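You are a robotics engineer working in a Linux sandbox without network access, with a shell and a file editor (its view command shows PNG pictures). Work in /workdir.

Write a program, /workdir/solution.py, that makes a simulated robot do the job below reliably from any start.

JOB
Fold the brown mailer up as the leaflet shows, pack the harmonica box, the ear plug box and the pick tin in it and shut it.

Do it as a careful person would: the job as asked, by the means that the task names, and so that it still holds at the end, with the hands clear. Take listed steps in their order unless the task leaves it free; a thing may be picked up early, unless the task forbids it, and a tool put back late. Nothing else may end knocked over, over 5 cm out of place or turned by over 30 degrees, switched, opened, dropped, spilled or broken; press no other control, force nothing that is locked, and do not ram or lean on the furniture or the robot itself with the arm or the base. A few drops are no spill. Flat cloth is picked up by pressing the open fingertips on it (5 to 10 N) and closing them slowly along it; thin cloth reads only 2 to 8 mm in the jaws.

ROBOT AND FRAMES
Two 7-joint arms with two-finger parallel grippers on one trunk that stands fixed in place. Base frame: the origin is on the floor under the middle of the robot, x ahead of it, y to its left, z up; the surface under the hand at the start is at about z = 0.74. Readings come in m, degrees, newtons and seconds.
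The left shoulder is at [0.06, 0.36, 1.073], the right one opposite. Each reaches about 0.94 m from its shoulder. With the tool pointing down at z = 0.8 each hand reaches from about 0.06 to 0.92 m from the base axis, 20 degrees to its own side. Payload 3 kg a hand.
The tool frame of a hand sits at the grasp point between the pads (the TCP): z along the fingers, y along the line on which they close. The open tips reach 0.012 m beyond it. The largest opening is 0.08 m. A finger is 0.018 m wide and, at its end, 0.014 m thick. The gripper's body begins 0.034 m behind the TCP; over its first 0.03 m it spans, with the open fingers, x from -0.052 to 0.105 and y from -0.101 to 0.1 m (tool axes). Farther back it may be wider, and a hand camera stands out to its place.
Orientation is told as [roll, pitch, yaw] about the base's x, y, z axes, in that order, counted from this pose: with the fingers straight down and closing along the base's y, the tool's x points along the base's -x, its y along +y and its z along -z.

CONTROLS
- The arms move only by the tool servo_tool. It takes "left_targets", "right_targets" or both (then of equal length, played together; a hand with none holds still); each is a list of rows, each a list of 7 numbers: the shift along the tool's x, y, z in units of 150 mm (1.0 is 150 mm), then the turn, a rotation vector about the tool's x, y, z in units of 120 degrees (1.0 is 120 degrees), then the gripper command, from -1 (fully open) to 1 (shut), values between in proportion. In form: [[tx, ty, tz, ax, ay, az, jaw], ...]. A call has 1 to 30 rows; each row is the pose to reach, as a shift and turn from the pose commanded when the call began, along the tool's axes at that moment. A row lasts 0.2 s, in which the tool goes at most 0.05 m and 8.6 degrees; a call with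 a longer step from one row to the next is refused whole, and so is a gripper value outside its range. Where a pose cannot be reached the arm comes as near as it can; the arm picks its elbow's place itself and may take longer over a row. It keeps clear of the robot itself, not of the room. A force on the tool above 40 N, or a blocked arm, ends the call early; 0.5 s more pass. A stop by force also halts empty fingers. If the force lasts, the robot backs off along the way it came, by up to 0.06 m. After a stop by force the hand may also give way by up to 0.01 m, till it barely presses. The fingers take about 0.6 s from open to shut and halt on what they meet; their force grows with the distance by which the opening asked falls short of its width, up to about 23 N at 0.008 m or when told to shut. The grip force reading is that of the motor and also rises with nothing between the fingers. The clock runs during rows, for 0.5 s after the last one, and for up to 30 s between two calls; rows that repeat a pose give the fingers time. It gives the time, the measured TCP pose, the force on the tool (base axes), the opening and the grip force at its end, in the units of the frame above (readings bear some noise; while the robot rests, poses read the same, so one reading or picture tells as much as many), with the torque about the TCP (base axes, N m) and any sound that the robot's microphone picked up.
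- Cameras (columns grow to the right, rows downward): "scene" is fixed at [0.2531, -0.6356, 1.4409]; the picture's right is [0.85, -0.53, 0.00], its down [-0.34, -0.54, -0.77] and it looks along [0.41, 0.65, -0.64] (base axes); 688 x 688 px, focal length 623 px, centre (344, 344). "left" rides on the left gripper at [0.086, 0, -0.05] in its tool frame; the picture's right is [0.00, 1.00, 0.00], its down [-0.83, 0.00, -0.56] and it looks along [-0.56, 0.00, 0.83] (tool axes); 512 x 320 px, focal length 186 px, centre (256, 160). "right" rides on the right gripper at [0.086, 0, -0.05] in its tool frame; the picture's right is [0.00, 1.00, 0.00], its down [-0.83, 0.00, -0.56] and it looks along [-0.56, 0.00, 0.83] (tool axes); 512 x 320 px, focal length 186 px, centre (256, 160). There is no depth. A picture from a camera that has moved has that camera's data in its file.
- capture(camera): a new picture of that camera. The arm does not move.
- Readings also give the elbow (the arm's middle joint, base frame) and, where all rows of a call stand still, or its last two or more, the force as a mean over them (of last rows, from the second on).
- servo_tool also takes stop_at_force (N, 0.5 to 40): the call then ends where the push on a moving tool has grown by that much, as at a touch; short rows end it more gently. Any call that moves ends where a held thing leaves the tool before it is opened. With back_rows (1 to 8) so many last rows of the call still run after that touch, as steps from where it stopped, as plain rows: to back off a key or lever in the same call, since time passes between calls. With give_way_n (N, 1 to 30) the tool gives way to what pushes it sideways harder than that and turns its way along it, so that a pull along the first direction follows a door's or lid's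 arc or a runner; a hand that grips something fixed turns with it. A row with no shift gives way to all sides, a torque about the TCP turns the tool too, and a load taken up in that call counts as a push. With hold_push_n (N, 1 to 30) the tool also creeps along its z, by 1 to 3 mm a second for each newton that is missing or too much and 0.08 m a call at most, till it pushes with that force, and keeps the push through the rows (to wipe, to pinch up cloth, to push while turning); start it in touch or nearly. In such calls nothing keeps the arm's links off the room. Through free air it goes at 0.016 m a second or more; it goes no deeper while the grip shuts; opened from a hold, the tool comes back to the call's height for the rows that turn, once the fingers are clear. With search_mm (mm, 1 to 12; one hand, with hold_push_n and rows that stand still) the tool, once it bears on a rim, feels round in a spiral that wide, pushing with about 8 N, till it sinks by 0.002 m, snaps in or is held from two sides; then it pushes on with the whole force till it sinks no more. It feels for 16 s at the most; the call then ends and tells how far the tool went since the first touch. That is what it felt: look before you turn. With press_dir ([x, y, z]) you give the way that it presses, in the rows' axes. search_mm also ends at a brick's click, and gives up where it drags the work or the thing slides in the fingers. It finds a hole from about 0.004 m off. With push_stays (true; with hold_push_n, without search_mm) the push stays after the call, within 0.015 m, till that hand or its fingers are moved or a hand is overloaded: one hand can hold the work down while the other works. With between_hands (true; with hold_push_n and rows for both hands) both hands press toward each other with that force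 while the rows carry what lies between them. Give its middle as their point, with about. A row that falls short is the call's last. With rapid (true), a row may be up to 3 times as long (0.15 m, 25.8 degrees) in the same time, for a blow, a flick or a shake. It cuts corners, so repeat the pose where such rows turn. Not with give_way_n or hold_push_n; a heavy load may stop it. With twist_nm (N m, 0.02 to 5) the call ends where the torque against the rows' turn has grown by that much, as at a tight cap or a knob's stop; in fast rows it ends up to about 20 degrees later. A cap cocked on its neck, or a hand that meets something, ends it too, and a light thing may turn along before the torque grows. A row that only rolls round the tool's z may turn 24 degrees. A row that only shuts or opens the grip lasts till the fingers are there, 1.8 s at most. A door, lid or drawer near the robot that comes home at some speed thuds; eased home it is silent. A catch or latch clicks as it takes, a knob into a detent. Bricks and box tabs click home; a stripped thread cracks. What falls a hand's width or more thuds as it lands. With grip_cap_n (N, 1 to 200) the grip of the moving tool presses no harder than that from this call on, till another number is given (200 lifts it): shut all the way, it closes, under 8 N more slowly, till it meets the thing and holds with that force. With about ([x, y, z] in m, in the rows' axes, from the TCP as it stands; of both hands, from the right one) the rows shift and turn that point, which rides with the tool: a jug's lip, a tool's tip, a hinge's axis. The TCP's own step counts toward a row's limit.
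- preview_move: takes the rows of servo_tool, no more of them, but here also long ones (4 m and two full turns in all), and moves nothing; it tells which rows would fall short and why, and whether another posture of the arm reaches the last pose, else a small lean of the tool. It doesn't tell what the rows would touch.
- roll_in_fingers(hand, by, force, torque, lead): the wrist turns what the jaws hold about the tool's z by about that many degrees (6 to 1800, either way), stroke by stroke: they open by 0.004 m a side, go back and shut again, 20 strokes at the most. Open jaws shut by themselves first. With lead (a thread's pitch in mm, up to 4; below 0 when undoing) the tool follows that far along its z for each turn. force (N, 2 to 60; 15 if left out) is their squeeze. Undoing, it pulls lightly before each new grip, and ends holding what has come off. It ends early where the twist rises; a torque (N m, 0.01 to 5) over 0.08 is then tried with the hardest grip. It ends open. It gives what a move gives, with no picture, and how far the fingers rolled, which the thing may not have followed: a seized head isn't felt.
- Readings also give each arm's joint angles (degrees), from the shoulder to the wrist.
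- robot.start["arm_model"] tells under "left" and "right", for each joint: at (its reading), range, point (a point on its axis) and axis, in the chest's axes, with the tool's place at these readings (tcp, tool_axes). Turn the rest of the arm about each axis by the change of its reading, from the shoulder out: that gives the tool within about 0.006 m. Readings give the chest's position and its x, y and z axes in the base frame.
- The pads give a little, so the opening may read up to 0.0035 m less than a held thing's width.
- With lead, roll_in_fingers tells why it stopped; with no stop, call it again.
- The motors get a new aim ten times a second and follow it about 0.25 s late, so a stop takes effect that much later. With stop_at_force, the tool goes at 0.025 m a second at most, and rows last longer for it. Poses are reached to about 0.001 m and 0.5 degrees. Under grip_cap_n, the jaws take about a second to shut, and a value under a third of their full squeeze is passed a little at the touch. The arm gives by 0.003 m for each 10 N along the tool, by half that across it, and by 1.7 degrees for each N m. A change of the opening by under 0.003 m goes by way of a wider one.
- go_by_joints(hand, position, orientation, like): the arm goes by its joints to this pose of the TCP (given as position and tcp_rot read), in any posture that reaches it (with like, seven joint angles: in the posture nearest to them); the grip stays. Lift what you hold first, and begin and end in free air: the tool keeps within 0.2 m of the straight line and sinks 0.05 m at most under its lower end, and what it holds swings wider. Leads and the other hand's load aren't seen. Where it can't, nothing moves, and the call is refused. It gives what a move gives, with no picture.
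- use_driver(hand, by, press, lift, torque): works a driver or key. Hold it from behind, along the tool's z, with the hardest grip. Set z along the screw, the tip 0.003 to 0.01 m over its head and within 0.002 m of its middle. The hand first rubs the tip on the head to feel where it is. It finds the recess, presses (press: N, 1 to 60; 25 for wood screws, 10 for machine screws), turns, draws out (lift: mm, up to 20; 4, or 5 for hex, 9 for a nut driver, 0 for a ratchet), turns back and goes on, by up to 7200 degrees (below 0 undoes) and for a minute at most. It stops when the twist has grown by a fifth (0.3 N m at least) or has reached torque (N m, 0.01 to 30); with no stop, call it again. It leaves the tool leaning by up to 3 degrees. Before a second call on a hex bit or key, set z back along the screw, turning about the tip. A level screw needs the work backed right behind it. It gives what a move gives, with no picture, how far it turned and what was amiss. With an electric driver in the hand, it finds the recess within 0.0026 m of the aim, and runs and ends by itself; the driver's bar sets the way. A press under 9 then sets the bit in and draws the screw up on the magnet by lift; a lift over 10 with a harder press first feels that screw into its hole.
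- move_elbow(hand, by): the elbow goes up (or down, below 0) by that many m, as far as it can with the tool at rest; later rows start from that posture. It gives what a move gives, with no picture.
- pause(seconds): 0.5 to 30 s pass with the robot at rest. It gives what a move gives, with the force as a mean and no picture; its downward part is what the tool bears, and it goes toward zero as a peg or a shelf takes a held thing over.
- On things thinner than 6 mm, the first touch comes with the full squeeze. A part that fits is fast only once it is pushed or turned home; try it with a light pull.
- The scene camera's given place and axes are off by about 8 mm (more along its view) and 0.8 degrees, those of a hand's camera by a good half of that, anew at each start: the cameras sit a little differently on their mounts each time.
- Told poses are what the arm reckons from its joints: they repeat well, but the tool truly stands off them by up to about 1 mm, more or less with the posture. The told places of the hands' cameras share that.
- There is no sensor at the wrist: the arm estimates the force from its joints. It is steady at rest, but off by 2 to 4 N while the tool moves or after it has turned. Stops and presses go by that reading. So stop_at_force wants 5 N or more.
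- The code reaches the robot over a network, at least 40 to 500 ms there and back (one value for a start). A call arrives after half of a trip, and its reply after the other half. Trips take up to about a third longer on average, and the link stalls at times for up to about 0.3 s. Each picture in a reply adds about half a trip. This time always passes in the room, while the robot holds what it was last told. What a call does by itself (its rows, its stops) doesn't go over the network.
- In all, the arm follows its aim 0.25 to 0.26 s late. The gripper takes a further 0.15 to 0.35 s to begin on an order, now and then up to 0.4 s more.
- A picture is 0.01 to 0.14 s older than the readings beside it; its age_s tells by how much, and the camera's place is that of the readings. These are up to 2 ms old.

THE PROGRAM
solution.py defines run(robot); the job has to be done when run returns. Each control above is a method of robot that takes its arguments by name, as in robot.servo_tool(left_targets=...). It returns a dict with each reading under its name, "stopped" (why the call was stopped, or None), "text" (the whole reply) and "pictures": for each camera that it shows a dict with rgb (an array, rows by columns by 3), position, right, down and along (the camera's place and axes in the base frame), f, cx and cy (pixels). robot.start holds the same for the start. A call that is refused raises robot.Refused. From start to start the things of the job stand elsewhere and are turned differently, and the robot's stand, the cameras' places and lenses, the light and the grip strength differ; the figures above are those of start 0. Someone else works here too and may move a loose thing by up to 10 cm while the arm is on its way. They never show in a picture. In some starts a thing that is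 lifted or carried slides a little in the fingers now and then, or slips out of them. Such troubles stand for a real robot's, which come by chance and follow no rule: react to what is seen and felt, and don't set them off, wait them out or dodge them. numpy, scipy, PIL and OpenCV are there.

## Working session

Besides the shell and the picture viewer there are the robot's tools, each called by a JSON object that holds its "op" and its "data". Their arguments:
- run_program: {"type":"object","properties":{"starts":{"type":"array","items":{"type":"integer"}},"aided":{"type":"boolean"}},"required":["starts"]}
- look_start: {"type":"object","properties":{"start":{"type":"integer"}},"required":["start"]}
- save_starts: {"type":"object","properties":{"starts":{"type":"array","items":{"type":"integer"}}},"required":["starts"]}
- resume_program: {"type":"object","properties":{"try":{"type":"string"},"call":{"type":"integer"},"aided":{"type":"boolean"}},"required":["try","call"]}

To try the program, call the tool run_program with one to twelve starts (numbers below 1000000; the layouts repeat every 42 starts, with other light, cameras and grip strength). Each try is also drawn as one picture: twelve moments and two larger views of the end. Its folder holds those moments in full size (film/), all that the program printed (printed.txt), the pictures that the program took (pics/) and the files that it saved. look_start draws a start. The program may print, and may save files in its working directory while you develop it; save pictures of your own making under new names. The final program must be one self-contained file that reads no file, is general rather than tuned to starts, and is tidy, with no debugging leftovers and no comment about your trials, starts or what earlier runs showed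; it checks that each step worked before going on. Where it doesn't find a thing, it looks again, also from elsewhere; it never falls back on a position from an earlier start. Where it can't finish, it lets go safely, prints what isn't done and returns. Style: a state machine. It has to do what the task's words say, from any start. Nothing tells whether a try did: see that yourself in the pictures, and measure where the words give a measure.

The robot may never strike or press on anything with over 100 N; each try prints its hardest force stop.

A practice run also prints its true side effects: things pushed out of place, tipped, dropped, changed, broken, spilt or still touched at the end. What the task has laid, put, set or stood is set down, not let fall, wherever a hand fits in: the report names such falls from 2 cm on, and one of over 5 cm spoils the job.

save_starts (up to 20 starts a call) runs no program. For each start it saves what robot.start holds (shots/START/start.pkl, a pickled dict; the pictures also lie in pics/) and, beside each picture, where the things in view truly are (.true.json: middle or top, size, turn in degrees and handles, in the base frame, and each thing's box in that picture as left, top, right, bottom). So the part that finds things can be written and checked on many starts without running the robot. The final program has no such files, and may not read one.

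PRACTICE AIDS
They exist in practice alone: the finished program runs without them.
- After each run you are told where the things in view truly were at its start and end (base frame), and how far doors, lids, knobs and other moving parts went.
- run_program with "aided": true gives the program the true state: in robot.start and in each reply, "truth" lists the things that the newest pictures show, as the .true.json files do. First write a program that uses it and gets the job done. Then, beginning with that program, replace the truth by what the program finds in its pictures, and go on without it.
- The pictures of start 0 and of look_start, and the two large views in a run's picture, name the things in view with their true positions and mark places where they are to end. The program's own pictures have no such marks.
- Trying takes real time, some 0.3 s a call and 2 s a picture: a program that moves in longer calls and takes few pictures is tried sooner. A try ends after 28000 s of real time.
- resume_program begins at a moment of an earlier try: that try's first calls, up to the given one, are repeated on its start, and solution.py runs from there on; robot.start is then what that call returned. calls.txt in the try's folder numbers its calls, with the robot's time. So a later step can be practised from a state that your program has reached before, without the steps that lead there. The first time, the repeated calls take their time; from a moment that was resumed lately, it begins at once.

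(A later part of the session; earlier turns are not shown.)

```bash
cd /workdir && wc -l src/* && cat src/h_job.py
```

```text
   89 src/a_head.py
  124 src/b_blank.py
  154 src/c_vision.py
  100 src/d_search.py
  221 src/e_arms.py
  124 src/f_eyes.py
  126 src/g_plan.py
  504 src/h_job.py
  222 src/i_pack.py
 1664 total
# ---------------------------------------------------------------- the job

# Grips on the front wall: hand, Y, lean and height above the crease.  Each leaves the other hand
# the room that it needs.
SLIDING_HOLD, CROSSED_HOLD = ('right', -64, 22, 48), ('right', 64, 22, 48)
EAR_HOLDS = {RIGHT: ('left', 64, 22, 48), LEFT: ('right', -57, 32, 54)}
WALL_HOLDS = {LEFT: EAR_HOLDS[LEFT], RIGHT: ('left', 50, 35, 55)}
WING_HOLDS = {RIGHT: WALL_HOLDS[RIGHT], LEFT: ('right', -28, 3, 52)}
# Places in the box: X, Y, yaw and the height of what the thing lies on.
BERTHS = {'ear plug box': (4, 21, 0, 3), 'pick tin': (4, -28, 0, 3),
          'harmonica box': (-6, 0, -90, 21)}
FRONT_EDGE = 73.1       # from the front crease
LID_CREASE = np.array([48, 74.6])       # X and height
TUCKING_LID = 42        # the lid's angle at which the flap still clears the front wall
EAR_FOLDED = 74         # a side wall jams on an ear that stands out farther
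FULL_GRIP = 200


class Handwork:
    """Ways of holding the mailer that several steps share."""

    def __init__(self, robot):
        self.arms = Arms(robot)
        self.eyes = Eyes(self.arms)
        self.go = self.arms.go
        self.grip = None            # the hand on the front wall
        self.presser = None         # the hand that holds the blank down
        self.work_place = None      # the mailer's pose for folding

    def shifted(self, hand, shift, **pace):
        return Way(self.arms.aim[hand].place + self.eyes.frame.turn @ shift, **pace)

    def park(self, side, axes=None):
        axes = from_side(side, 15) if axes is None else axes
        self.go(hand_on(side), self.eyes.frame.way((-30 + 40 * side, 240 * side, 190), axes, 80),
                free=True)

    def rest_right_arm(self, posture):
        self.go('right', Way(self.arms.aim['right'].place.clip((0, -999, TABLE + 100), None)),
                Way(RIGHT_REST.place))
        self.arms.set_posture('right', RIGHT_REST, posture)

    def press(self, hand, x, y, axes, gap, depth):
        """Hold the blank down; the arm's own give sets the force."""
        def tips(z, **pace):
            return self.eyes.frame.touch((x, y, 3 + z), UP, axes, gap, **pace)

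        self.go(hand, tips(110), tips(8, step=25), free=True)
        down = tips(-depth, step=1.5)
        self.presser = hand
        self.go(hand, tips(1.5, step=3), down._replace(place=down.place - (depth / 4, 0, 0)))
        if self.arms.lag(hand)[2] < 1.5:
            raise Trouble('the hand does not bear on the blank')

    def stop_pressing(self, height=120):
        hand, self.presser = self.presser, None
        if hand:
            self.go(hand, self.shifted(hand, (0, 0, 10), step=5),
                    self.shifted(hand, (0, 0, height), step=30), free=True)

    def has_card(self, hand):
        return 1.2 < self.arms.width(hand) < 7

    def holds_front(self, hold):
        """Whether that grip is on, and the wall has not slid in it."""
        if not self.grip or self.grip.hold != hold or not self.has_card(self.grip.hand):
            return False
        spot = (-49, self.grip.y, 0)
        return np.linalg.norm(self.grip.frame.to_base(spot) - self.eyes.frame.to_base(spot)) < 7

    def hold_front(self, hold, upright=True):
        """Take the front wall; only then does the other hand let go of the mailer."""
        if self.holds_front(hold):
            return
        hand = hold[0]
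        if self.grip and self.grip.hand == hand:
            self.release_front()
        elif upright:
            self.park(np.sign(hold[1]))
        for _ in range(3):
            angle = self.eyes.measure('front', self.eyes.state['front'], 40, [hand])
            grip = FrontGrip(hold, self.eyes.frame, 87 if upright else np.clip(angle, 62, 87))
            astride = grip.way(angle, 50, upright=True, step=15)
            above = Way(astride.place - 60 * astride.axes[:, 2], astride.axes, 50)
            self.go(hand, above, astride, free=True)
            self.go(hand, grip.way(angle, 22, upright=True, rows=2),
                    grip.way(gap=12, step=6, rows=3), grip.way(gap=0, rows=2))
            if self.has_card(hand):
                self.release_front()
                self.stop_pressing()
                self.grip, self.eyes.state['front'] = grip, grip.angle
                return
            self.go(hand, Way(gap=50, rows=3), above._replace(step=15), free=True)
        raise Trouble('the front wall cannot be taken hold of')

    def release_front(self):
        grip, self.grip = self.grip, None
        if grip:
            self.go(grip.hand, Way(gap=50, rows=3), grip.way(out=60, step=15), free=True)

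    def bear_down(self, angle=87):
        """Set the held front wall at that angle, and press the floor on the table with it."""
        grip = self.grip
        self.go(grip.hand, *[grip.way(a, lift=-5, step=6) for a in span(grip.angle, angle, 6)])
        grip.angle = self.eyes.state['front'] = angle

    def has_strayed(self):
        return (abs(self.eyes.frame.pose - self.work_place) > (24, 24, 5)).any()

    def steady(self, hold):
        """Hold the mailer down by its front wall, back at its work place if it has strayed."""
        if self.grip:
            self.bear_down()
        self.hold_front(hold)
        if self.has_strayed():
            self.park(-np.sign(self.grip.y))
            self.slide(np.linspace(self.grip.frame.pose, self.work_place, 8))
        self.bear_down()

    def slide(self, poses, spare=()):
        """Slide the held mailer through the poses.  Tells whether it arrived."""
        grip, ways = self.grip, []
        for pose in poses:
            grip.frame = Frame(*pose)
            ways.append(grip.way(lift=1, step=14, turn=4))
        self.go(grip.hand, *ways, grip.way())
        self.eyes.state.update(zip(POSE, poses[-1]))
        self.eyes.locate(spare=spare)
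        return (abs(self.eyes.frame.pose - poses[-1]) < (12, 12, 4)).all()

    def withdraw(self, hand):
        place, axes, gap = self.arms.aim[hand][:3]
        back = place - 50 * axes[:, 2]
        self.go(hand, Way(gap=min(max(gap, self.arms.width(hand) + 10), 80), rows=3),
                Way(back, step=10), Way(np.r_[back[:2], max(back[2], TABLE + 260)], step=25))

    def let_go(self):
        """Take both hands off the work; the one that holds it goes last."""
        holder = self.grip.hand if self.grip else self.presser
        for hand in sorted(HANDS, key=lambda hand: hand == holder):
            with suppress(Trouble):
                if hand == holder:
                    self.release_front()
                self.withdraw(hand)


class Folding(Handwork):
    """The steps that make a box of the blank.  Each tells whether it worked."""

    def __init__(self, robot):
        super().__init__(robot)
        self.survey_eyes = cycle([(430, 220, 1130), (480, 120, 1160), (400, 300, 1160)])
        self.pry_heights = cycle([1.1, 0.5, 1.7, 0.0])

    def survey(self):
        self.stop_pressing()
        self.rest_right_arm(ELBOW_IN)
        lookout = camera_at(next(self.survey_eyes), ry(24) @ DOWN, gap=80)
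        self.go('left', lookout)
        self.arms.set_posture('left', lookout, LEFT_ELBOW_UP)
        return self.eyes.survey()

    def pry_side(self):
        """The side of the blank from which the right hand comes at its front edge."""
        return RIGHT if self.eyes.state['yaw'] < 56 else LEFT

    def at_front_edge(self, out, z, y, lean=14, **pace):
        """The low corner of the shut fingers' outer face, that far out from the front crease."""
        axes = from_side(np.sign(y), lean)
        corner = (8.7, 12.8 * np.sign(axes[0, 1]), 12)
        return self.eyes.frame.way((-49 - out, y, z), axes, 0, corner, **pace)

    def on_front_wall(self, angle, radius, dz, y, lean=14, **pace):
        out, z = radius * unit(angle) + 1.5 * unit(angle - 90)
        return self.at_front_edge(out, z + 1.5 + dz, y, lean, **pace)

    def make_room(self):
        """Push the blank on by its front edge if the leaflet is in the way of the prying hand."""
        frame, leaflet = self.eyes.frame, leaflet_points(self.eyes.leaflet)
        ways = [self.at_front_edge(FRONT_EDGE + 9, 0, y * self.pry_side()) for y in (17, 50, 80)]
        push = next((push for push in range(0, 120, 10) if all(
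            hand_clearance(way, leaflet - push * frame.turn[:, 0]) > 12 for way in ways)), 120)
        if not push:
            return True

        def tips(x, z, **pace):
            return frame.way((x - 57.7 - FRONT_EDGE, 5, z), rz(180) @ DOWN, 80, **pace)

        self.go('left', Way(self.arms.aim['left'].place + (-60, 150, 80)))
        self.go('right', tips(60, 130), tips(-8, 40), tips(-8, 8, step=15), free=True)
        self.go('right', tips(-6, 1.5, step=1.5), tips(push + 15, 1.5, step=6),
                tips(push + 5, 10, step=6), tips(push + 5, 130), free=True)
        self.eyes.state.update(zip('xy', frame.to_base((push + 15, 0, 0))))
        return 'survey'

    def pry_front(self):
        """Hold the floor down, press a fingertip against the front edge and lift it by friction."""
        side, frame = self.pry_side(), self.eyes.frame
        y, z, radius = 17 * side, next(self.pry_heights), FRONT_EDGE - 4.5
        if not self.presser:
            self.go('right', frame.way((-150, 150 * side, 130), from_side(side, 14), 0))
            self.press('left', 26, -48 * side, rz(-25 * side) @ ry(22) @ rz(-179) @ DOWN, 50, 8)
        self.go('right', self.at_front_edge(FRONT_EDGE + 9, 35, 60 * side), free=True)
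        if not self.eyes.glance({}) or np.linalg.norm(self.eyes.frame.pose - frame.pose) > 12:
            return 'survey'
        self.go('right', self.at_front_edge(FRONT_EDGE + 9, 30, y),
                self.at_front_edge(FRONT_EDGE + 9, 6, y, step=15), free=True)
        self.go('right', self.at_front_edge(FRONT_EDGE + 7, 3.5, y, step=3),
                self.at_front_edge(FRONT_EDGE + 3, z, y, step=1),
                self.at_front_edge(radius, z, y, step=1))
        y += self.arms.lag('right') @ frame.turn[:, 1]
        self.go('right', *[self.on_front_wall(a, radius - a / 25, z, y) for a in span(0, 36, 2.5)])
        self.go('right', self.on_front_wall(36, FRONT_EDGE + 8, z, y, step=5),
                self.at_front_edge(FRONT_EDGE + 9, 25, y, step=10),
                self.at_front_edge(FRONT_EDGE + 9, 20, 80 * side), free=True)
        return self.eyes.measure('front', 9, 0, ['right']) > 5

    def fold_front(self):
        """Push the front wall up and past upright, and wait there till the crease has set."""
        y, radius = 80 * self.pry_side(), FRONT_EDGE - 3
        rest = max(self.eyes.state['front'], 12)
        low = 3 + radius * (sind(rest) - sind(12))
        self.go('right', self.at_front_edge(FRONT_EDGE + 9, low + 17, y),
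                self.at_front_edge(FRONT_EDGE + 7, low, y, step=6),
                self.at_front_edge(radius * cosd(rest) - 0.5, low, y, step=2),
                *[self.at_front_edge(radius * cosd(a), 3 + radius * (sind(a) - sind(12)), y)
                  for a in span(rest, max(rest, 45), 4)])
        self.go('right', self.on_front_wall(55, FRONT_EDGE, -14, y, 18, step=5),
                self.on_front_wall(70, FRONT_EDGE, -16, y, 22, step=6),
                *[self.on_front_wall(a, 56, 0, y, 22, step=7) for a in span(90, 120, 8)])
        self.arms.wait(4)
        self.go('right', *[self.on_front_wall(a, 58, 0, y, 22, step=10) for a in span(120, 90, 12)],
                self.at_front_edge(70, 60, y, 22, step=10),
                self.at_front_edge(70, 100, y, 22, step=20), free=True)
        angle = self.eyes.measure('front', 67, 0, ['right'])
        return 'pry up the front wall' if angle < 5 else angle > 55

    def turn_to_robot(self):
        """A blank that lies crosswise is turned round far enough for the usual grip."""
        if self.pry_side() == RIGHT:
            return True
        room = Room(self.eyes)
        goal = room.work_place(lid_flat=False)
        self.hold_front(CROSSED_HOLD, upright=False)
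        self.stand_by(goal + (20, 70, 0))
        self.slide(room.path(self.grip.frame.pose, goal + (15, -10, 45), self.grip.y))
        self.release_front()
        self.rest_right_arm(ELBOW_IN)
        self.go('right', self.at_front_edge(70, 110, -80, 22), free=True)
        return self.pry_side() == RIGHT

    def stand_by(self, place):
        way = Frame(*place).way((30, 230, 210), rz(-120) @ DOWN)
        self.go('left', way)
        self.arms.set_posture('left', way, LEFT_ELBOW_OUT)

    def slide_blank(self):
        room = Room(self.eyes)
        self.work_place = room.work_place(lid_flat=True)
        self.hold_front(SLIDING_HOLD, upright=False)
        self.stand_by(self.work_place)
        return self.slide(room.path(self.grip.frame.pose, self.work_place, self.grip.y), ['left'])

    def crease_back(self):
        """Hold the back wall down and rock the floor up, so that the lid then stands off."""
        self.hold_front(SLIDING_HOLD, upright=False)

        def rock(start, end, step):
            self.go('right', *[self.grip.way(self.grip.angle - 0.48 * a, rock=a,
                                             step=step if a > 3 else 3) for a in span(start, end, 6)])

        self.press('left', 98, 62, ry(20) @ rx(-18) @ rz(-160) @ DOWN, 0, 6)
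        rock(0, 66, 8)
        self.arms.wait(5)
        rock(66, 38, 10)
        self.stop_pressing(90)
        self.go('left', self.shifted('left', (-40, 200, 60)), free=True)
        rock(38, 0, 10)
        return self.eyes.measure('back', 27, 0, ['left']) > 18

    def under_lid(self, angle, axes, y=55, off=22, radius=183, **pace):
        """The shut fingers across the outside of the lid, with the back wall at that angle."""
        x, z = radius * unit(angle) + off * unit(angle - 90)
        return self.eyes.frame.way((49 + x, y, 1.5 + z), axes, 0, **pace)

    def raise_back(self):
        """Reach under the lid and swing it over with the back wall."""
        axes, angle = rz(8) @ from_side(LEFT, 55, 1), self.eyes.state['back']
        self.go('left', self.eyes.frame.way((150, 220, 150), axes, 0),
                self.under_lid(angle, axes, 130, 20, 195),
                self.under_lid(angle, axes, 85, 34, 195, step=15),
                self.under_lid(angle, axes, 55, 34, 195, step=10),
                self.under_lid(angle + 3, axes, radius=195, step=10),
                self.under_lid(max(angle + 3, 45), axes, radius=195, step=15), free=True)
        if not self.presser:
            self.release_front()
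            self.press('right', -6, -222, from_side(RIGHT, 10), 58, 11)
            self.eyes.glance({'back': 40, 'tilt': 2}, POOR_FIT)
            self.eyes.state['tilt'] = 0.0
        self.go('left', *[self.under_lid(a, axes, radius=np.interp(a, (30, 90), (195, 183)), step=20)
                          for a in span(48, 142, 8)])
        self.arms.wait(3)
        self.go('left', *[self.under_lid(a, axes, step=30) for a in span(142, 66, 10)],
                self.under_lid(66, axes, 200), free=True)
        return self.eyes.measure('back', 73, 20, ['left']) > 55

    def set_back(self):
        """Press the back wall right down, so that it springs back only as far as upright."""
        frame, axes = self.eyes.frame, rz(-172) @ DOWN

        def push(angle, lean, step):
            x, z = 58 * unit(angle) + 1.5 * unit(angle - 90)
            return frame.way((49 + x, 20, 1.5 + z), ry(lean) @ axes, 0, (-8.7, 0, 12), step=step)

        self.go('left', frame.way((170, 240, 190), rz(-40) @ DOWN),
                frame.way((190, 200, 150), ry(10) @ axes), frame.way((180, 20, 62), ry(15) @ axes),
                free=True)
        self.go('left', push(90, 20, 20), push(110, 20, 10), push(135, 5, 8),
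                *[push(a, 0, 3) for a in span(140, 158, 6)])
        self.arms.wait(7)
        self.go('left', push(135, 0, 8), push(110, 15, 12), push(90, 20, 12),
                frame.way((150, 20, 80), ry(15) @ axes, step=15),
                frame.way((160, 240, 190), rz(-120) @ DOWN))
        self.park(LEFT)
        self.eyes.state.update({'front': 63, 'left back ear': -19, 'right back ear': -19})
        return self.eyes.measure('back', 90, 60, ['left']) > 84

    def slide_on(self):
        """With its lid up, the mailer can go back as far as the left hand needs it to."""
        room = Room(self.eyes)
        self.work_place = room.work_place(lid_flat=False)
        if self.has_strayed():
            self.stop_pressing()
            self.hold_front(SLIDING_HOLD)
            self.slide(room.path(self.grip.frame.pose, self.work_place, self.grip.y), ['left'])
            self.release_front()
            self.rest_right_arm(ELBOW_IN)
            self.park(RIGHT)
        return not self.has_strayed()

    def fold_front_ear(self, side):
        hand, axes = hand_on(side), from_side(side, 20)
        self.steady(EAR_HOLDS[side])
        self.eyes.locate(spare=[hand])

        def sweep(angle, radius=33, z=42, step=8):
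            y, x = radius * unit(angle)
            return self.eyes.frame.way((x - 49, side * (84.8 + y), z), axes, 0, step=step)

        self.go(hand, sweep(-55, 45, 110, 40), sweep(-55, 45, step=20), free=True)
        self.go(hand, *[sweep(a) for a in span(-30, 120, 13)])
        self.arms.wait(6)
        self.go(hand, sweep(100), sweep(70), sweep(40), sweep(30, 40, 110, 20), free=True)
        self.eyes.state['back'] = 71
        return self.eyes.measure(hand + ' front ear', 87, 0, [hand]) > EAR_FOLDED

    def fold_back_ear(self, side):
        hand, axes, frame = hand_on(side), from_side(side, 75, 1), self.eyes.frame

        def pad(x, y, gap, z=43, **pace):
            point = (0, np.sign(axes[0, 1]) * gap / 2, 12)
            return frame.way((x, side * y, z), axes, gap, point, **pace)

        def sweep(angle, step):
            y, x = np.interp(angle, (0, 90, 150), (37, 33, 27)) * unit(angle)
            x += np.interp(angle, (85, 110), (0, 13.5))
            return pad(49 - x, 84.8 + y, np.interp(angle, (0, 65), (64, 0)), step=step)

        self.go(hand, frame.way((-40, side * 220, 190), from_side(side, 15)),
                frame.way((-30, side * 220, 190), from_side(side, 15, 1)), pad(30, 190, 80, 103),
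                pad(91, 150, 80, 52, step=25), pad(91, 112, 80, 52, step=10), free=True)
        self.go(hand, pad(60, 118, 70, 50, step=8), *[sweep(a, 8) for a in span(0, 155, 10.5)])
        self.arms.wait(5)
        self.go(hand, *[sweep(a, 10) for a in span(155, 95, 15)], pad(0, 125, 0, step=12),
                pad(-10, 200, 0, 103), free=True)
        self.eyes.state['back'] = 78
        if self.eyes.measure(hand + ' back ear', 84, -20, [hand]) < EAR_FOLDED:
            return False
        return self.eyes.angle_of(hand + ' front ear', 55) > EAR_FOLDED or f'fold the {hand} front ear'

    def straighten_back(self):
        """The side walls only roll home over the ears of an upright back wall."""
        axes = from_side(LEFT, 60, 1)
        self.go('left', self.under_lid(68, axes, 200, 35), self.under_lid(68, axes, off=35, step=25),
                free=True)
        self.go('left', *[self.under_lid(a, axes, step=12) for a in span(68, 93, 8)])
        self.go('left', self.under_lid(88, axes, step=3), self.under_lid(80, axes, step=15),
                self.under_lid(80, axes, 200))
        self.park(LEFT, DOWN)
        self.arms.set_posture('left', self.arms.aim['left'], LEFT_ELBOW_OUT)
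        return self.eyes.measure('back', 90, 70, ['left']) > 85

    def beside_wall(self, side, y, z, gap=0, **pace):
        """The outer face of the inner finger, leaning in at a side wall."""
        point = (0, -side * (gap / 2 + 13.5 if gap else 12.8), 12)
        return self.eyes.frame.way((-8, side * y, z), rx(-side * 28) @ DOWN, gap, point, **pace)

    def astride_wall(self, side, z, gap, lean=0, **pace):
        """The fingers astride a side wall, with the outer pad against it."""
        point = (0, side * max(gap, 9) / 2, 12)
        return self.eyes.frame.way((-8, side * 89.7, z), rx(-side * lean) @ DOWN, gap, point, **pace)

    def raise_side_wall(self, side):
        """Roll the floor to lift the strip's end, reach under it and stand it up."""
        hand, grip, pivot = hand_on(side), self.grip, -135 if side == LEFT else 90
        self.go(hand, self.beside_wall(side, 262, 150), self.beside_wall(side, 262, 35, step=25),
                free=True)
        self.go(grip.hand, grip.way(), grip.rolled(16 * side, pivot, turn=3))
        self.go(hand, self.beside_wall(side, 218, 34, step=10))
        self.go(grip.hand, grip.way(turn=3), grip.way(lift=-5, step=2))
        arc = ((28, 0), (36, 0), (45, 10), (55, 20), (65, 34), (75, 34), (86, 34))
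        self.go(hand, *[self.beside_wall(side, 79.2 + 151 * cosd(a), 151 * sind(a) - 18, gap, step=10)
                        for a, gap in arc])
        self.bear_down(90)
        self.eyes.state.update({'back': 85, hand + ' top': 9, hand + ' inner': 6,
                                hand + ' front ear': 89, hand + ' back ear': 89})
        return self.eyes.measure(hand + ' outer', 84, 0) > 60

    def roll_side_wall(self, side):
        """Roll the strip over the ears, squeeze it double and press its tab into the slot."""
        hand, clicks = hand_on(side), self.arms.clicks
        self.steady(WALL_HOLDS[side])
        self.park(side, DOWN)
        if not self.raise_side_wall(side):
            return False
        roll = [(88.2, 74.6) + 33 * unit(90 + a) + 1.5 * unit(a) for a in span(0, 100, 14)]
        self.go(hand, self.beside_wall(side, 94, 108, 34, step=8),
                *[self.beside_wall(side, y, z, 34, step=4) for y, z in roll])
        astride = partial(self.astride_wall, side)
        down = ((55, 34, 22), (50, 32, 14), (44, 30, 6), (38, 28, 0), (38, 20, 0))
        self.go(hand, *[astride(*stage, step=3, turn=4, rows=3) for stage in down])
        self.go(hand, *[astride(z, gap, rows=4) for z, gap in ((41, 15), (44, 12), (47, 9), (50, 6))],
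                Way(gap=0, rows=2))
        self.press_tab_home(side, clicks)
        self.go(hand, astride(33, 0, step=3), Way(gap=30, rows=3), astride(110, 30, step=20),
                free=True)
        self.arms.limit_grip(hand, FULL_GRIP)
        if self.arms.clicks == clicks:
            raise Trouble(f'the tab of the {hand} wall has not clicked home')
        self.eyes.state.update({hand + ' outer': 90, hand + ' top': 88, hand + ' inner': 92,
                                hand + ' front ear': 89, hand + ' back ear': 89})
        return True

    def press_tab_home(self, side, clicks):
        """The palm presses on the doubled wall, pinched so lightly that its halves can slide."""
        hand, astride = hand_on(side), partial(self.astride_wall, side)
        for force in (10, 6, 14, 10):
            self.arms.limit_grip(hand, force)
            self.go(hand, Way(gap=0), astride(35, 0, step=3))
            for z in (28, 25, 22.5):
                self.go(hand, astride(z, 0, step=1.5))
                if self.arms.clicks > clicks:
                    return
            self.go(hand, astride(36, 0, step=3), Way(gap=14, rows=3))

    def fold_wing(self, side):
        """Sweep the wing in, and pinch it nearly flat on the lid till the crease has set."""
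        hand, axes = hand_on(side), from_side(side, 80)
        self.steady(WING_HOLDS[side])
        self.eyes.locate(spare=[hand])
        frame, back, lid = self.eyes.frame, self.eyes.state['back'], self.eyes.state['lid']
        behind = 81 + np.clip(73.1 * cosd(back) + 54 * cosd(back + lid), 0, 17)

        def pad(x, y, **pace):
            gap = np.clip(2 * (78 - x), 0, 80)
            return frame.way((x + gap / 2, side * y, 127), axes, gap, **pace)

        def sweep(angle):
            y, x = np.interp(angle, (0, 90, 150), (50, 46, 38)) * unit(angle)
            hinge = np.interp(angle, (80, 130), (48, 56)) + np.interp(angle, (80, 100), (13.5, 0))
            return pad(hinge - x, 77.2 + y, step=12)

        self.go(hand, frame.way((20, side * 200, 170), from_side(side, 40), 0), pad(20, 158),
                pad(behind, 158, step=25), pad(behind, 127, step=15), free=True)
        self.go(hand, pad(78, 127, step=7), *[sweep(a) for a in span(0, 125, 11)])
        self.go(hand, *[frame.way((46, side * y, 127), axes, gap, rows=2)
                        for y, gap in ((52, 60), (46, 40), (43, 28), (43, 17))])
        self.arms.wait(8)
        self.go(hand, Way(gap=80, rows=2), frame.way((15, side * 43, 127), axes, step=12),
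                frame.way((15, side * 150, 127), axes, step=25), free=True)
        return self.eyes.measure(hand + ' wing', 93, 0, [hand]) > 82

    def open_lid(self):
        """Take the lid back by its flap, out of the way; this creases the flap too."""
        frame = self.eyes.frame

        def flap(lid, radius=49, gap=None, **pace):
            x, z = (49, 1.5 + radius) + 73.1 * unit(86) + 94.5 * unit(90 + lid)
            return frame.way((x, 36, z), from_side(LEFT, 24), gap, **pace)

        self.go('left', frame.way((0, 240, 260), from_side(LEFT, 15, 0)),
                frame.way((50, 160, 290), from_side(LEFT, 22), 70), flap(0, 100), flap(0, step=20),
                free=True)
        self.go('left', flap(0, gap=0, rows=2))
        self.go('left', *[flap(a, step=15) for a in span(0, -120, 8)])
        self.arms.wait(6)
        self.go('left', *[flap(a, step=15) for a in span(-120, -80, 9)])
        self.go('left', flap(-80, gap=50, rows=2), flap(-80, 130, step=20),
                frame.way((100, 160, 235), from_side(LEFT, 22)),
                frame.way((60, 250, 220), from_side(LEFT, 22)), free=True)
        self.eyes.state.update(flap=76, back=86)
        return self.eyes.measure('lid', -70, -90, ['left']) < -45
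```

```bash
cd /workdir && cat src/i_pack.py
```

```text
class Packing(Folding):
    """The steps that fill and shut the box."""

    def __init__(self, robot):
        super().__init__(robot)
        self.grasp = None           # where the thing in the right hand was taken

    def turn_box(self):
        """Turn the box's front to the right hand and its lid to the left one."""
        self.hold_front(WING_HOLDS[LEFT])
        x = max(480, self.eyes.table_corner[0] + 110)
        farthest = RIGHT_SHOULDER[1] + np.sqrt(RIGHT_REACH ** 2 - (x + 28 - RIGHT_SHOULDER[0]) ** 2)
        y = min(max([200] + [pose[1] + 170 for pose in self.eyes.things.values()]), farthest)
        if not self.slide(np.linspace(self.grip.frame.pose, (x, y, 85), 25), ['left']):
            return False
        self.release_front()
        self.rest_right_arm(ELBOW_UP)
        return True

    def obstacles(self, name):
        others = {other: pose for other, pose in self.eyes.things.items() if other != name}
        return np.vstack([leaflet_points(self.eyes.leaflet), thing_points(others),
                          BLANK.edges(self.eyes.state)[0]])

    def has_thing(self):
        return self.arms.aim['right'].gap == 0 and self.arms.width('right') > 12

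    def pick_up(self, name, pose, grasp):
        """Take the thing, making sure on the way down that it has not been moved."""
        def above(height, **pace):
            return grasp._replace(place=grasp.place + (0, 0, height), **pace)

        self.go('right', above(130))
        for height, pace in ((70, 30), (20, 15)):
            view, = self.eyes.look(right=above(height, step=pace))
            seen = find_thing(view, self.eyes.state, name)
            if seen is None or np.linalg.norm(seen[:2] - pose[:2]) > 12:
                break
            grasp, pose = grasp._replace(place=grasp.place + (seen - pose) * (1, 1, 0)), seen
        else:
            if self.go('right', above(14, step=6), above(0, step=4), insist=False):
                self.go('right', Way(gap=0, rows=2))
            if self.has_thing():
                self.grasp = grasp
                return True
            self.go('right', Way(gap=grasp.gap, rows=2))
        self.go('right', above(130, step=25), free=True)
        return False

    def set_down(self, place, axes, lift):
        """Carry the held thing to a place on the table, turn it there and let go."""
        up = (0, 0, lift)
        self.go('right', Way(np.r_[self.arms.aim['right'].place[:2], place[2] + lift], step=8),
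                Way(place + up, step=25), Way(axes=axes))
        if self.has_thing():
            self.go('right', Way(place + (0, 0, 8), step=12), Way(place, step=3), insist=False)
        self.go('right', Way(gap=80, rows=2), Way(place + (0, 0, 130)), free=True)

    def lay_in_box(self, name):
        """Carry the held thing over the box, see how it sits in the fingers, and set it down."""
        x, y, yaw, base = BERTHS[name]
        height, axes = THINGS[name].size[2], rz(yaw) @ DOWN
        self.go('right', self.shifted('right', (0, 0, 10), step=5), self.shifted('right', (0, 0, 105)),
                self.eyes.frame.way((x, y, 115), axes, step=30), free=True)
        self.eyes.locate(spare=['left'])
        if not self.has_thing():
            return
        frame, (tcp, tool) = self.eyes.frame, self.arms.pose('right')
        seen = find_thing(self.eyes.views[1], self.eyes.state, name, tcp[2] - TABLE - 2 - height)
        if seen is not None:
            x, y = (x, y) - np.clip((seen[:2] - tcp[:2]) @ tool[:2, 0], -15, 15) * axes[:2, 0]
        lowest = max(base + height - 9, 42 if yaw else 32)      # the hand's body clears the walls
        self.go('right', frame.way((x, y, 95), axes, step=15), frame.way((x, y, lowest), axes, step=8),
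                insist=False)
        self.go('right', Way(gap=min(self.arms.width('right') + 9, 80), rows=3),
                frame.way((x, y, 70), axes, step=10), frame.way((x, y, 110), axes))

    def lies_in_box(self, name):
        """Whether about as much of the thing's colour shows in the box as its top would cover."""
        frame, state, (*_, yaw, base) = self.eyes.frame, self.eyes.state, BERTHS[name]
        (length, width, height), _, hues = THINGS[name]
        view, = self.eyes.look(right=frame.way((15, -15, 150), rz(yaw) @ DOWN, 80))
        inside = np.array([(x, y, base + height) for x in range(-46, 47) for y in range(-80, 81)])
        area = view.sample(view.coloured(state, hues[0]), state, frame.to_base(inside)).sum()
        return 0.3 < area / (length * width) < 1.6

    def pack(self, name):
        pose = self.eyes.find(name)
        if pose is None or (abs((pose - self.eyes.frame.pose) @ self.eyes.frame.turn)[:2] < (46, 80)).all():
            return self.lies_in_box(name)
        obstacles = self.obstacles(name)
        grasp, square = choose_grasp(name, pose, obstacles)
        if not self.pick_up(name, pose, grasp):
            return False
        if square and self.arms.width('right') < THINGS[name].size[1] + 3:
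            self.lay_in_box(name)
            return self.lies_in_box(name)
        spot = open_spot(name, pose, self.grasp, self.eyes.table_corner, obstacles)
        self.set_down(*spot[:2], lift=32)
        self.eyes.things[name] = np.r_[spot.place[:2], 0]
        return False

    def let_go(self):
        """A thing still in the hand goes back to where it was taken."""
        if self.grasp and self.has_thing():
            with suppress(Trouble):
                self.set_down(*self.grasp[:2], lift=105)
        super().let_go()

    def on_lid(self, lid, lean=65, radius=76, off=0, **pace):
        """The left fingertips on the outside of the lid."""
        x, z = LID_CREASE + radius * unit(90 + lid) + (1.5 + off) * unit(lid)
        return self.eyes.frame.touch((x, 15, z), (cosd(lid), 0, sind(lid)), ry(lean) @ DOWN, 60,
                                     **pace)

    def from_front(self, x, z, slope=0, y=-15, **pace):
        """The right fingertips, nearly level, on a face that looks to the front."""
        return self.eyes.frame.touch((x, y, z), (-cosd(slope), 0, sind(slope)),
                                     ry(-80) @ rz(180) @ DOWN, 60, **pace)

    def on_flap(self, lid, slope, radius, **pace):
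        x, z = (LID_CREASE + 94.5 * unit(90 + lid) + radius * unit(270 - slope)
                + 1.5 * unit(180 - slope))
        return self.from_front(x, z, slope, **pace)

    def bring_lid_over(self):
        """The left hand brings the lid over till its wings are in; the right one steadies the box."""
        frame, front, on_lid = self.eyes.frame, self.from_front, self.on_lid
        self.rest_right_arm(ELBOW_IN)
        self.arms.move({'left': [frame.way((200, 0, 220), ry(20) @ DOWN), on_lid(-97, 75, 160)],
                        'right': [frame.way((-150, 0, 170), ry(-20) @ rz(-130) @ DOWN),
                                  front(-100, 110)]}, free=True)
        self.eyes.locate(spare=HANDS)
        self.arms.move({'left': [on_lid(-97, 75, 86, step=15)], 'right': [front(-41, 92)]}, free=True)
        self.go('right', front(-41, 84, step=4), front(-41, 77.5, step=1.5),
                front(-37, 77.5, step=1.5))
        self.go('left', *[on_lid(a, np.interp(a, (-40, 30), (75, 65)),
                                 np.interp(a, (-70, -30), (86, 76)), step=12)
                          for a in span(-97, TUCKING_LID, 7.6)])
        self.arms.wait(3)
        self.go('right', front(-38, 85, step=3), front(-100, 86, step=20), front(-110, 150), free=True)
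        self.eyes.state.update(back=90, flap=70)
        return self.eyes.measure('lid', TUCKING_LID, 0) > TUCKING_LID - 12

    def tuck_flap(self):
        """Bend the flap down, and lower the lid till the flap is behind the front wall."""
        self.go('right', self.on_flap(TUCKING_LID, 88, 50, step=20),
                *[self.on_flap(TUCKING_LID, a, np.interp(a, (9, 75), (34, 50)), step=8)
                  for a in span(75, 9, 12)])
        lids = span(TUCKING_LID, 61, 3)
        self.arms.move({'left': [self.on_lid(a) for a in lids],
                        'right': [self.on_flap(a, 9, np.interp(a, (42, 61), (34, 24))) for a in lids]})
        self.go('right', self.from_front(-70, 100, step=10), self.from_front(-130, 110), free=True)
        self.eyes.state.update(lid=58, front=83)
        return self.eyes.measure('flap', 103, 60) > 92

    def press_lid_shut(self):
        """Press the lid down, and meanwhile push back the front wall that the flap has spread."""
        front, on_lid = partial(self.from_front, y=-35), self.on_lid
        self.go('left', *[on_lid(a, np.interp(a, (61, 75), (65, 38)), step=6)
                          for a in span(np.clip(self.eyes.state['lid'] - 8, 61, 80), 86, 4)],
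                on_lid(90, 38, off=-6, step=1.5))
        self.go('right', front(-75, 62, step=20), front(-62, 62, step=5), front(-48, 62, step=1.5))
        self.arms.wait(6)
        self.go('left', on_lid(90, 38, off=10, step=3), on_lid(90, 20, 0, 100), free=True)
        self.go('right', front(-62, 62, step=3), front(-130, 110, step=25), free=True)
        self.eyes.state.update(lid=88, flap=91, back=90)
        return self.eyes.measure('front', 88, 70, HANDS) > 82 and self.eyes.angle_of('lid', 50) > 82


# ---------------------------------------------------------------- the state machine

def states_of(job):
    """The states in their order: what each does, and how often it may be entered."""
    states = {'survey': (job.survey, 5),
              'make room at the front edge': (job.make_room, 4),
              'pry up the front wall': (job.pry_front, 8),
              'fold the front wall': (job.fold_front, 4),
              'turn the blank to the robot': (job.turn_to_robot, 3),
              'slide the blank into place': (job.slide_blank, 4),
              'crease the back wall': (job.crease_back, 3),
              'raise the back wall': (job.raise_back, 3),
              'set the back wall': (job.set_back, 3),
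              'slide the mailer into place': (job.slide_on, 3)}
    for side in (RIGHT, LEFT):
        states[f'fold the {hand_on(side)} front ear'] = (partial(job.fold_front_ear, side), 3)
        states[f'fold the {hand_on(side)} back ear'] = (partial(job.fold_back_ear, side), 3)
    states['straighten the back wall'] = (job.straighten_back, 3)
    for side in (LEFT, RIGHT):
        states[f'roll in the {hand_on(side)} wall'] = (partial(job.roll_side_wall, side), 2)
    for side in (RIGHT, LEFT):
        states[f'fold the {hand_on(side)} wing'] = (partial(job.fold_wing, side), 3)
    states['open the lid'] = (job.open_lid, 2)
    states['turn the box'] = (job.turn_box, 3)
    for name in BERTHS:
        states[f'pack the {name}'] = (partial(job.pack, name), 7)
    states['bring the lid over'] = (job.bring_lid_over, 1)
    states['tuck the flap in'] = (job.tuck_flap, 1)
    states['press the lid shut'] = (job.press_lid_shut, 3)
    return states


def run(robot):
    """A state that worked leads to the next, one that did not to itself or to the one it names."""
    job = Packing(robot)
    states = states_of(job)
    order = list(states) + ['done']
    state, visits = order[0], Counter()
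    try:
        while state != 'done':
            step, limit = states[state]
            visits[state] += 1
            if visits[state] > limit:
                raise Trouble(f'it did not work in {limit} tries')
            outcome = step()
            state = outcome if isinstance(outcome, str) else order[order.index(state) + bool(outcome)]
        print('The mailer is folded, packed and shut.')
    except Trouble as trouble:
        print(f'Stopped at "{state}": {trouble}.')
        print('Not done:', ', '.join(order[order.index(state):-1]))
        with suppress(Trouble):
            job.let_go()
```

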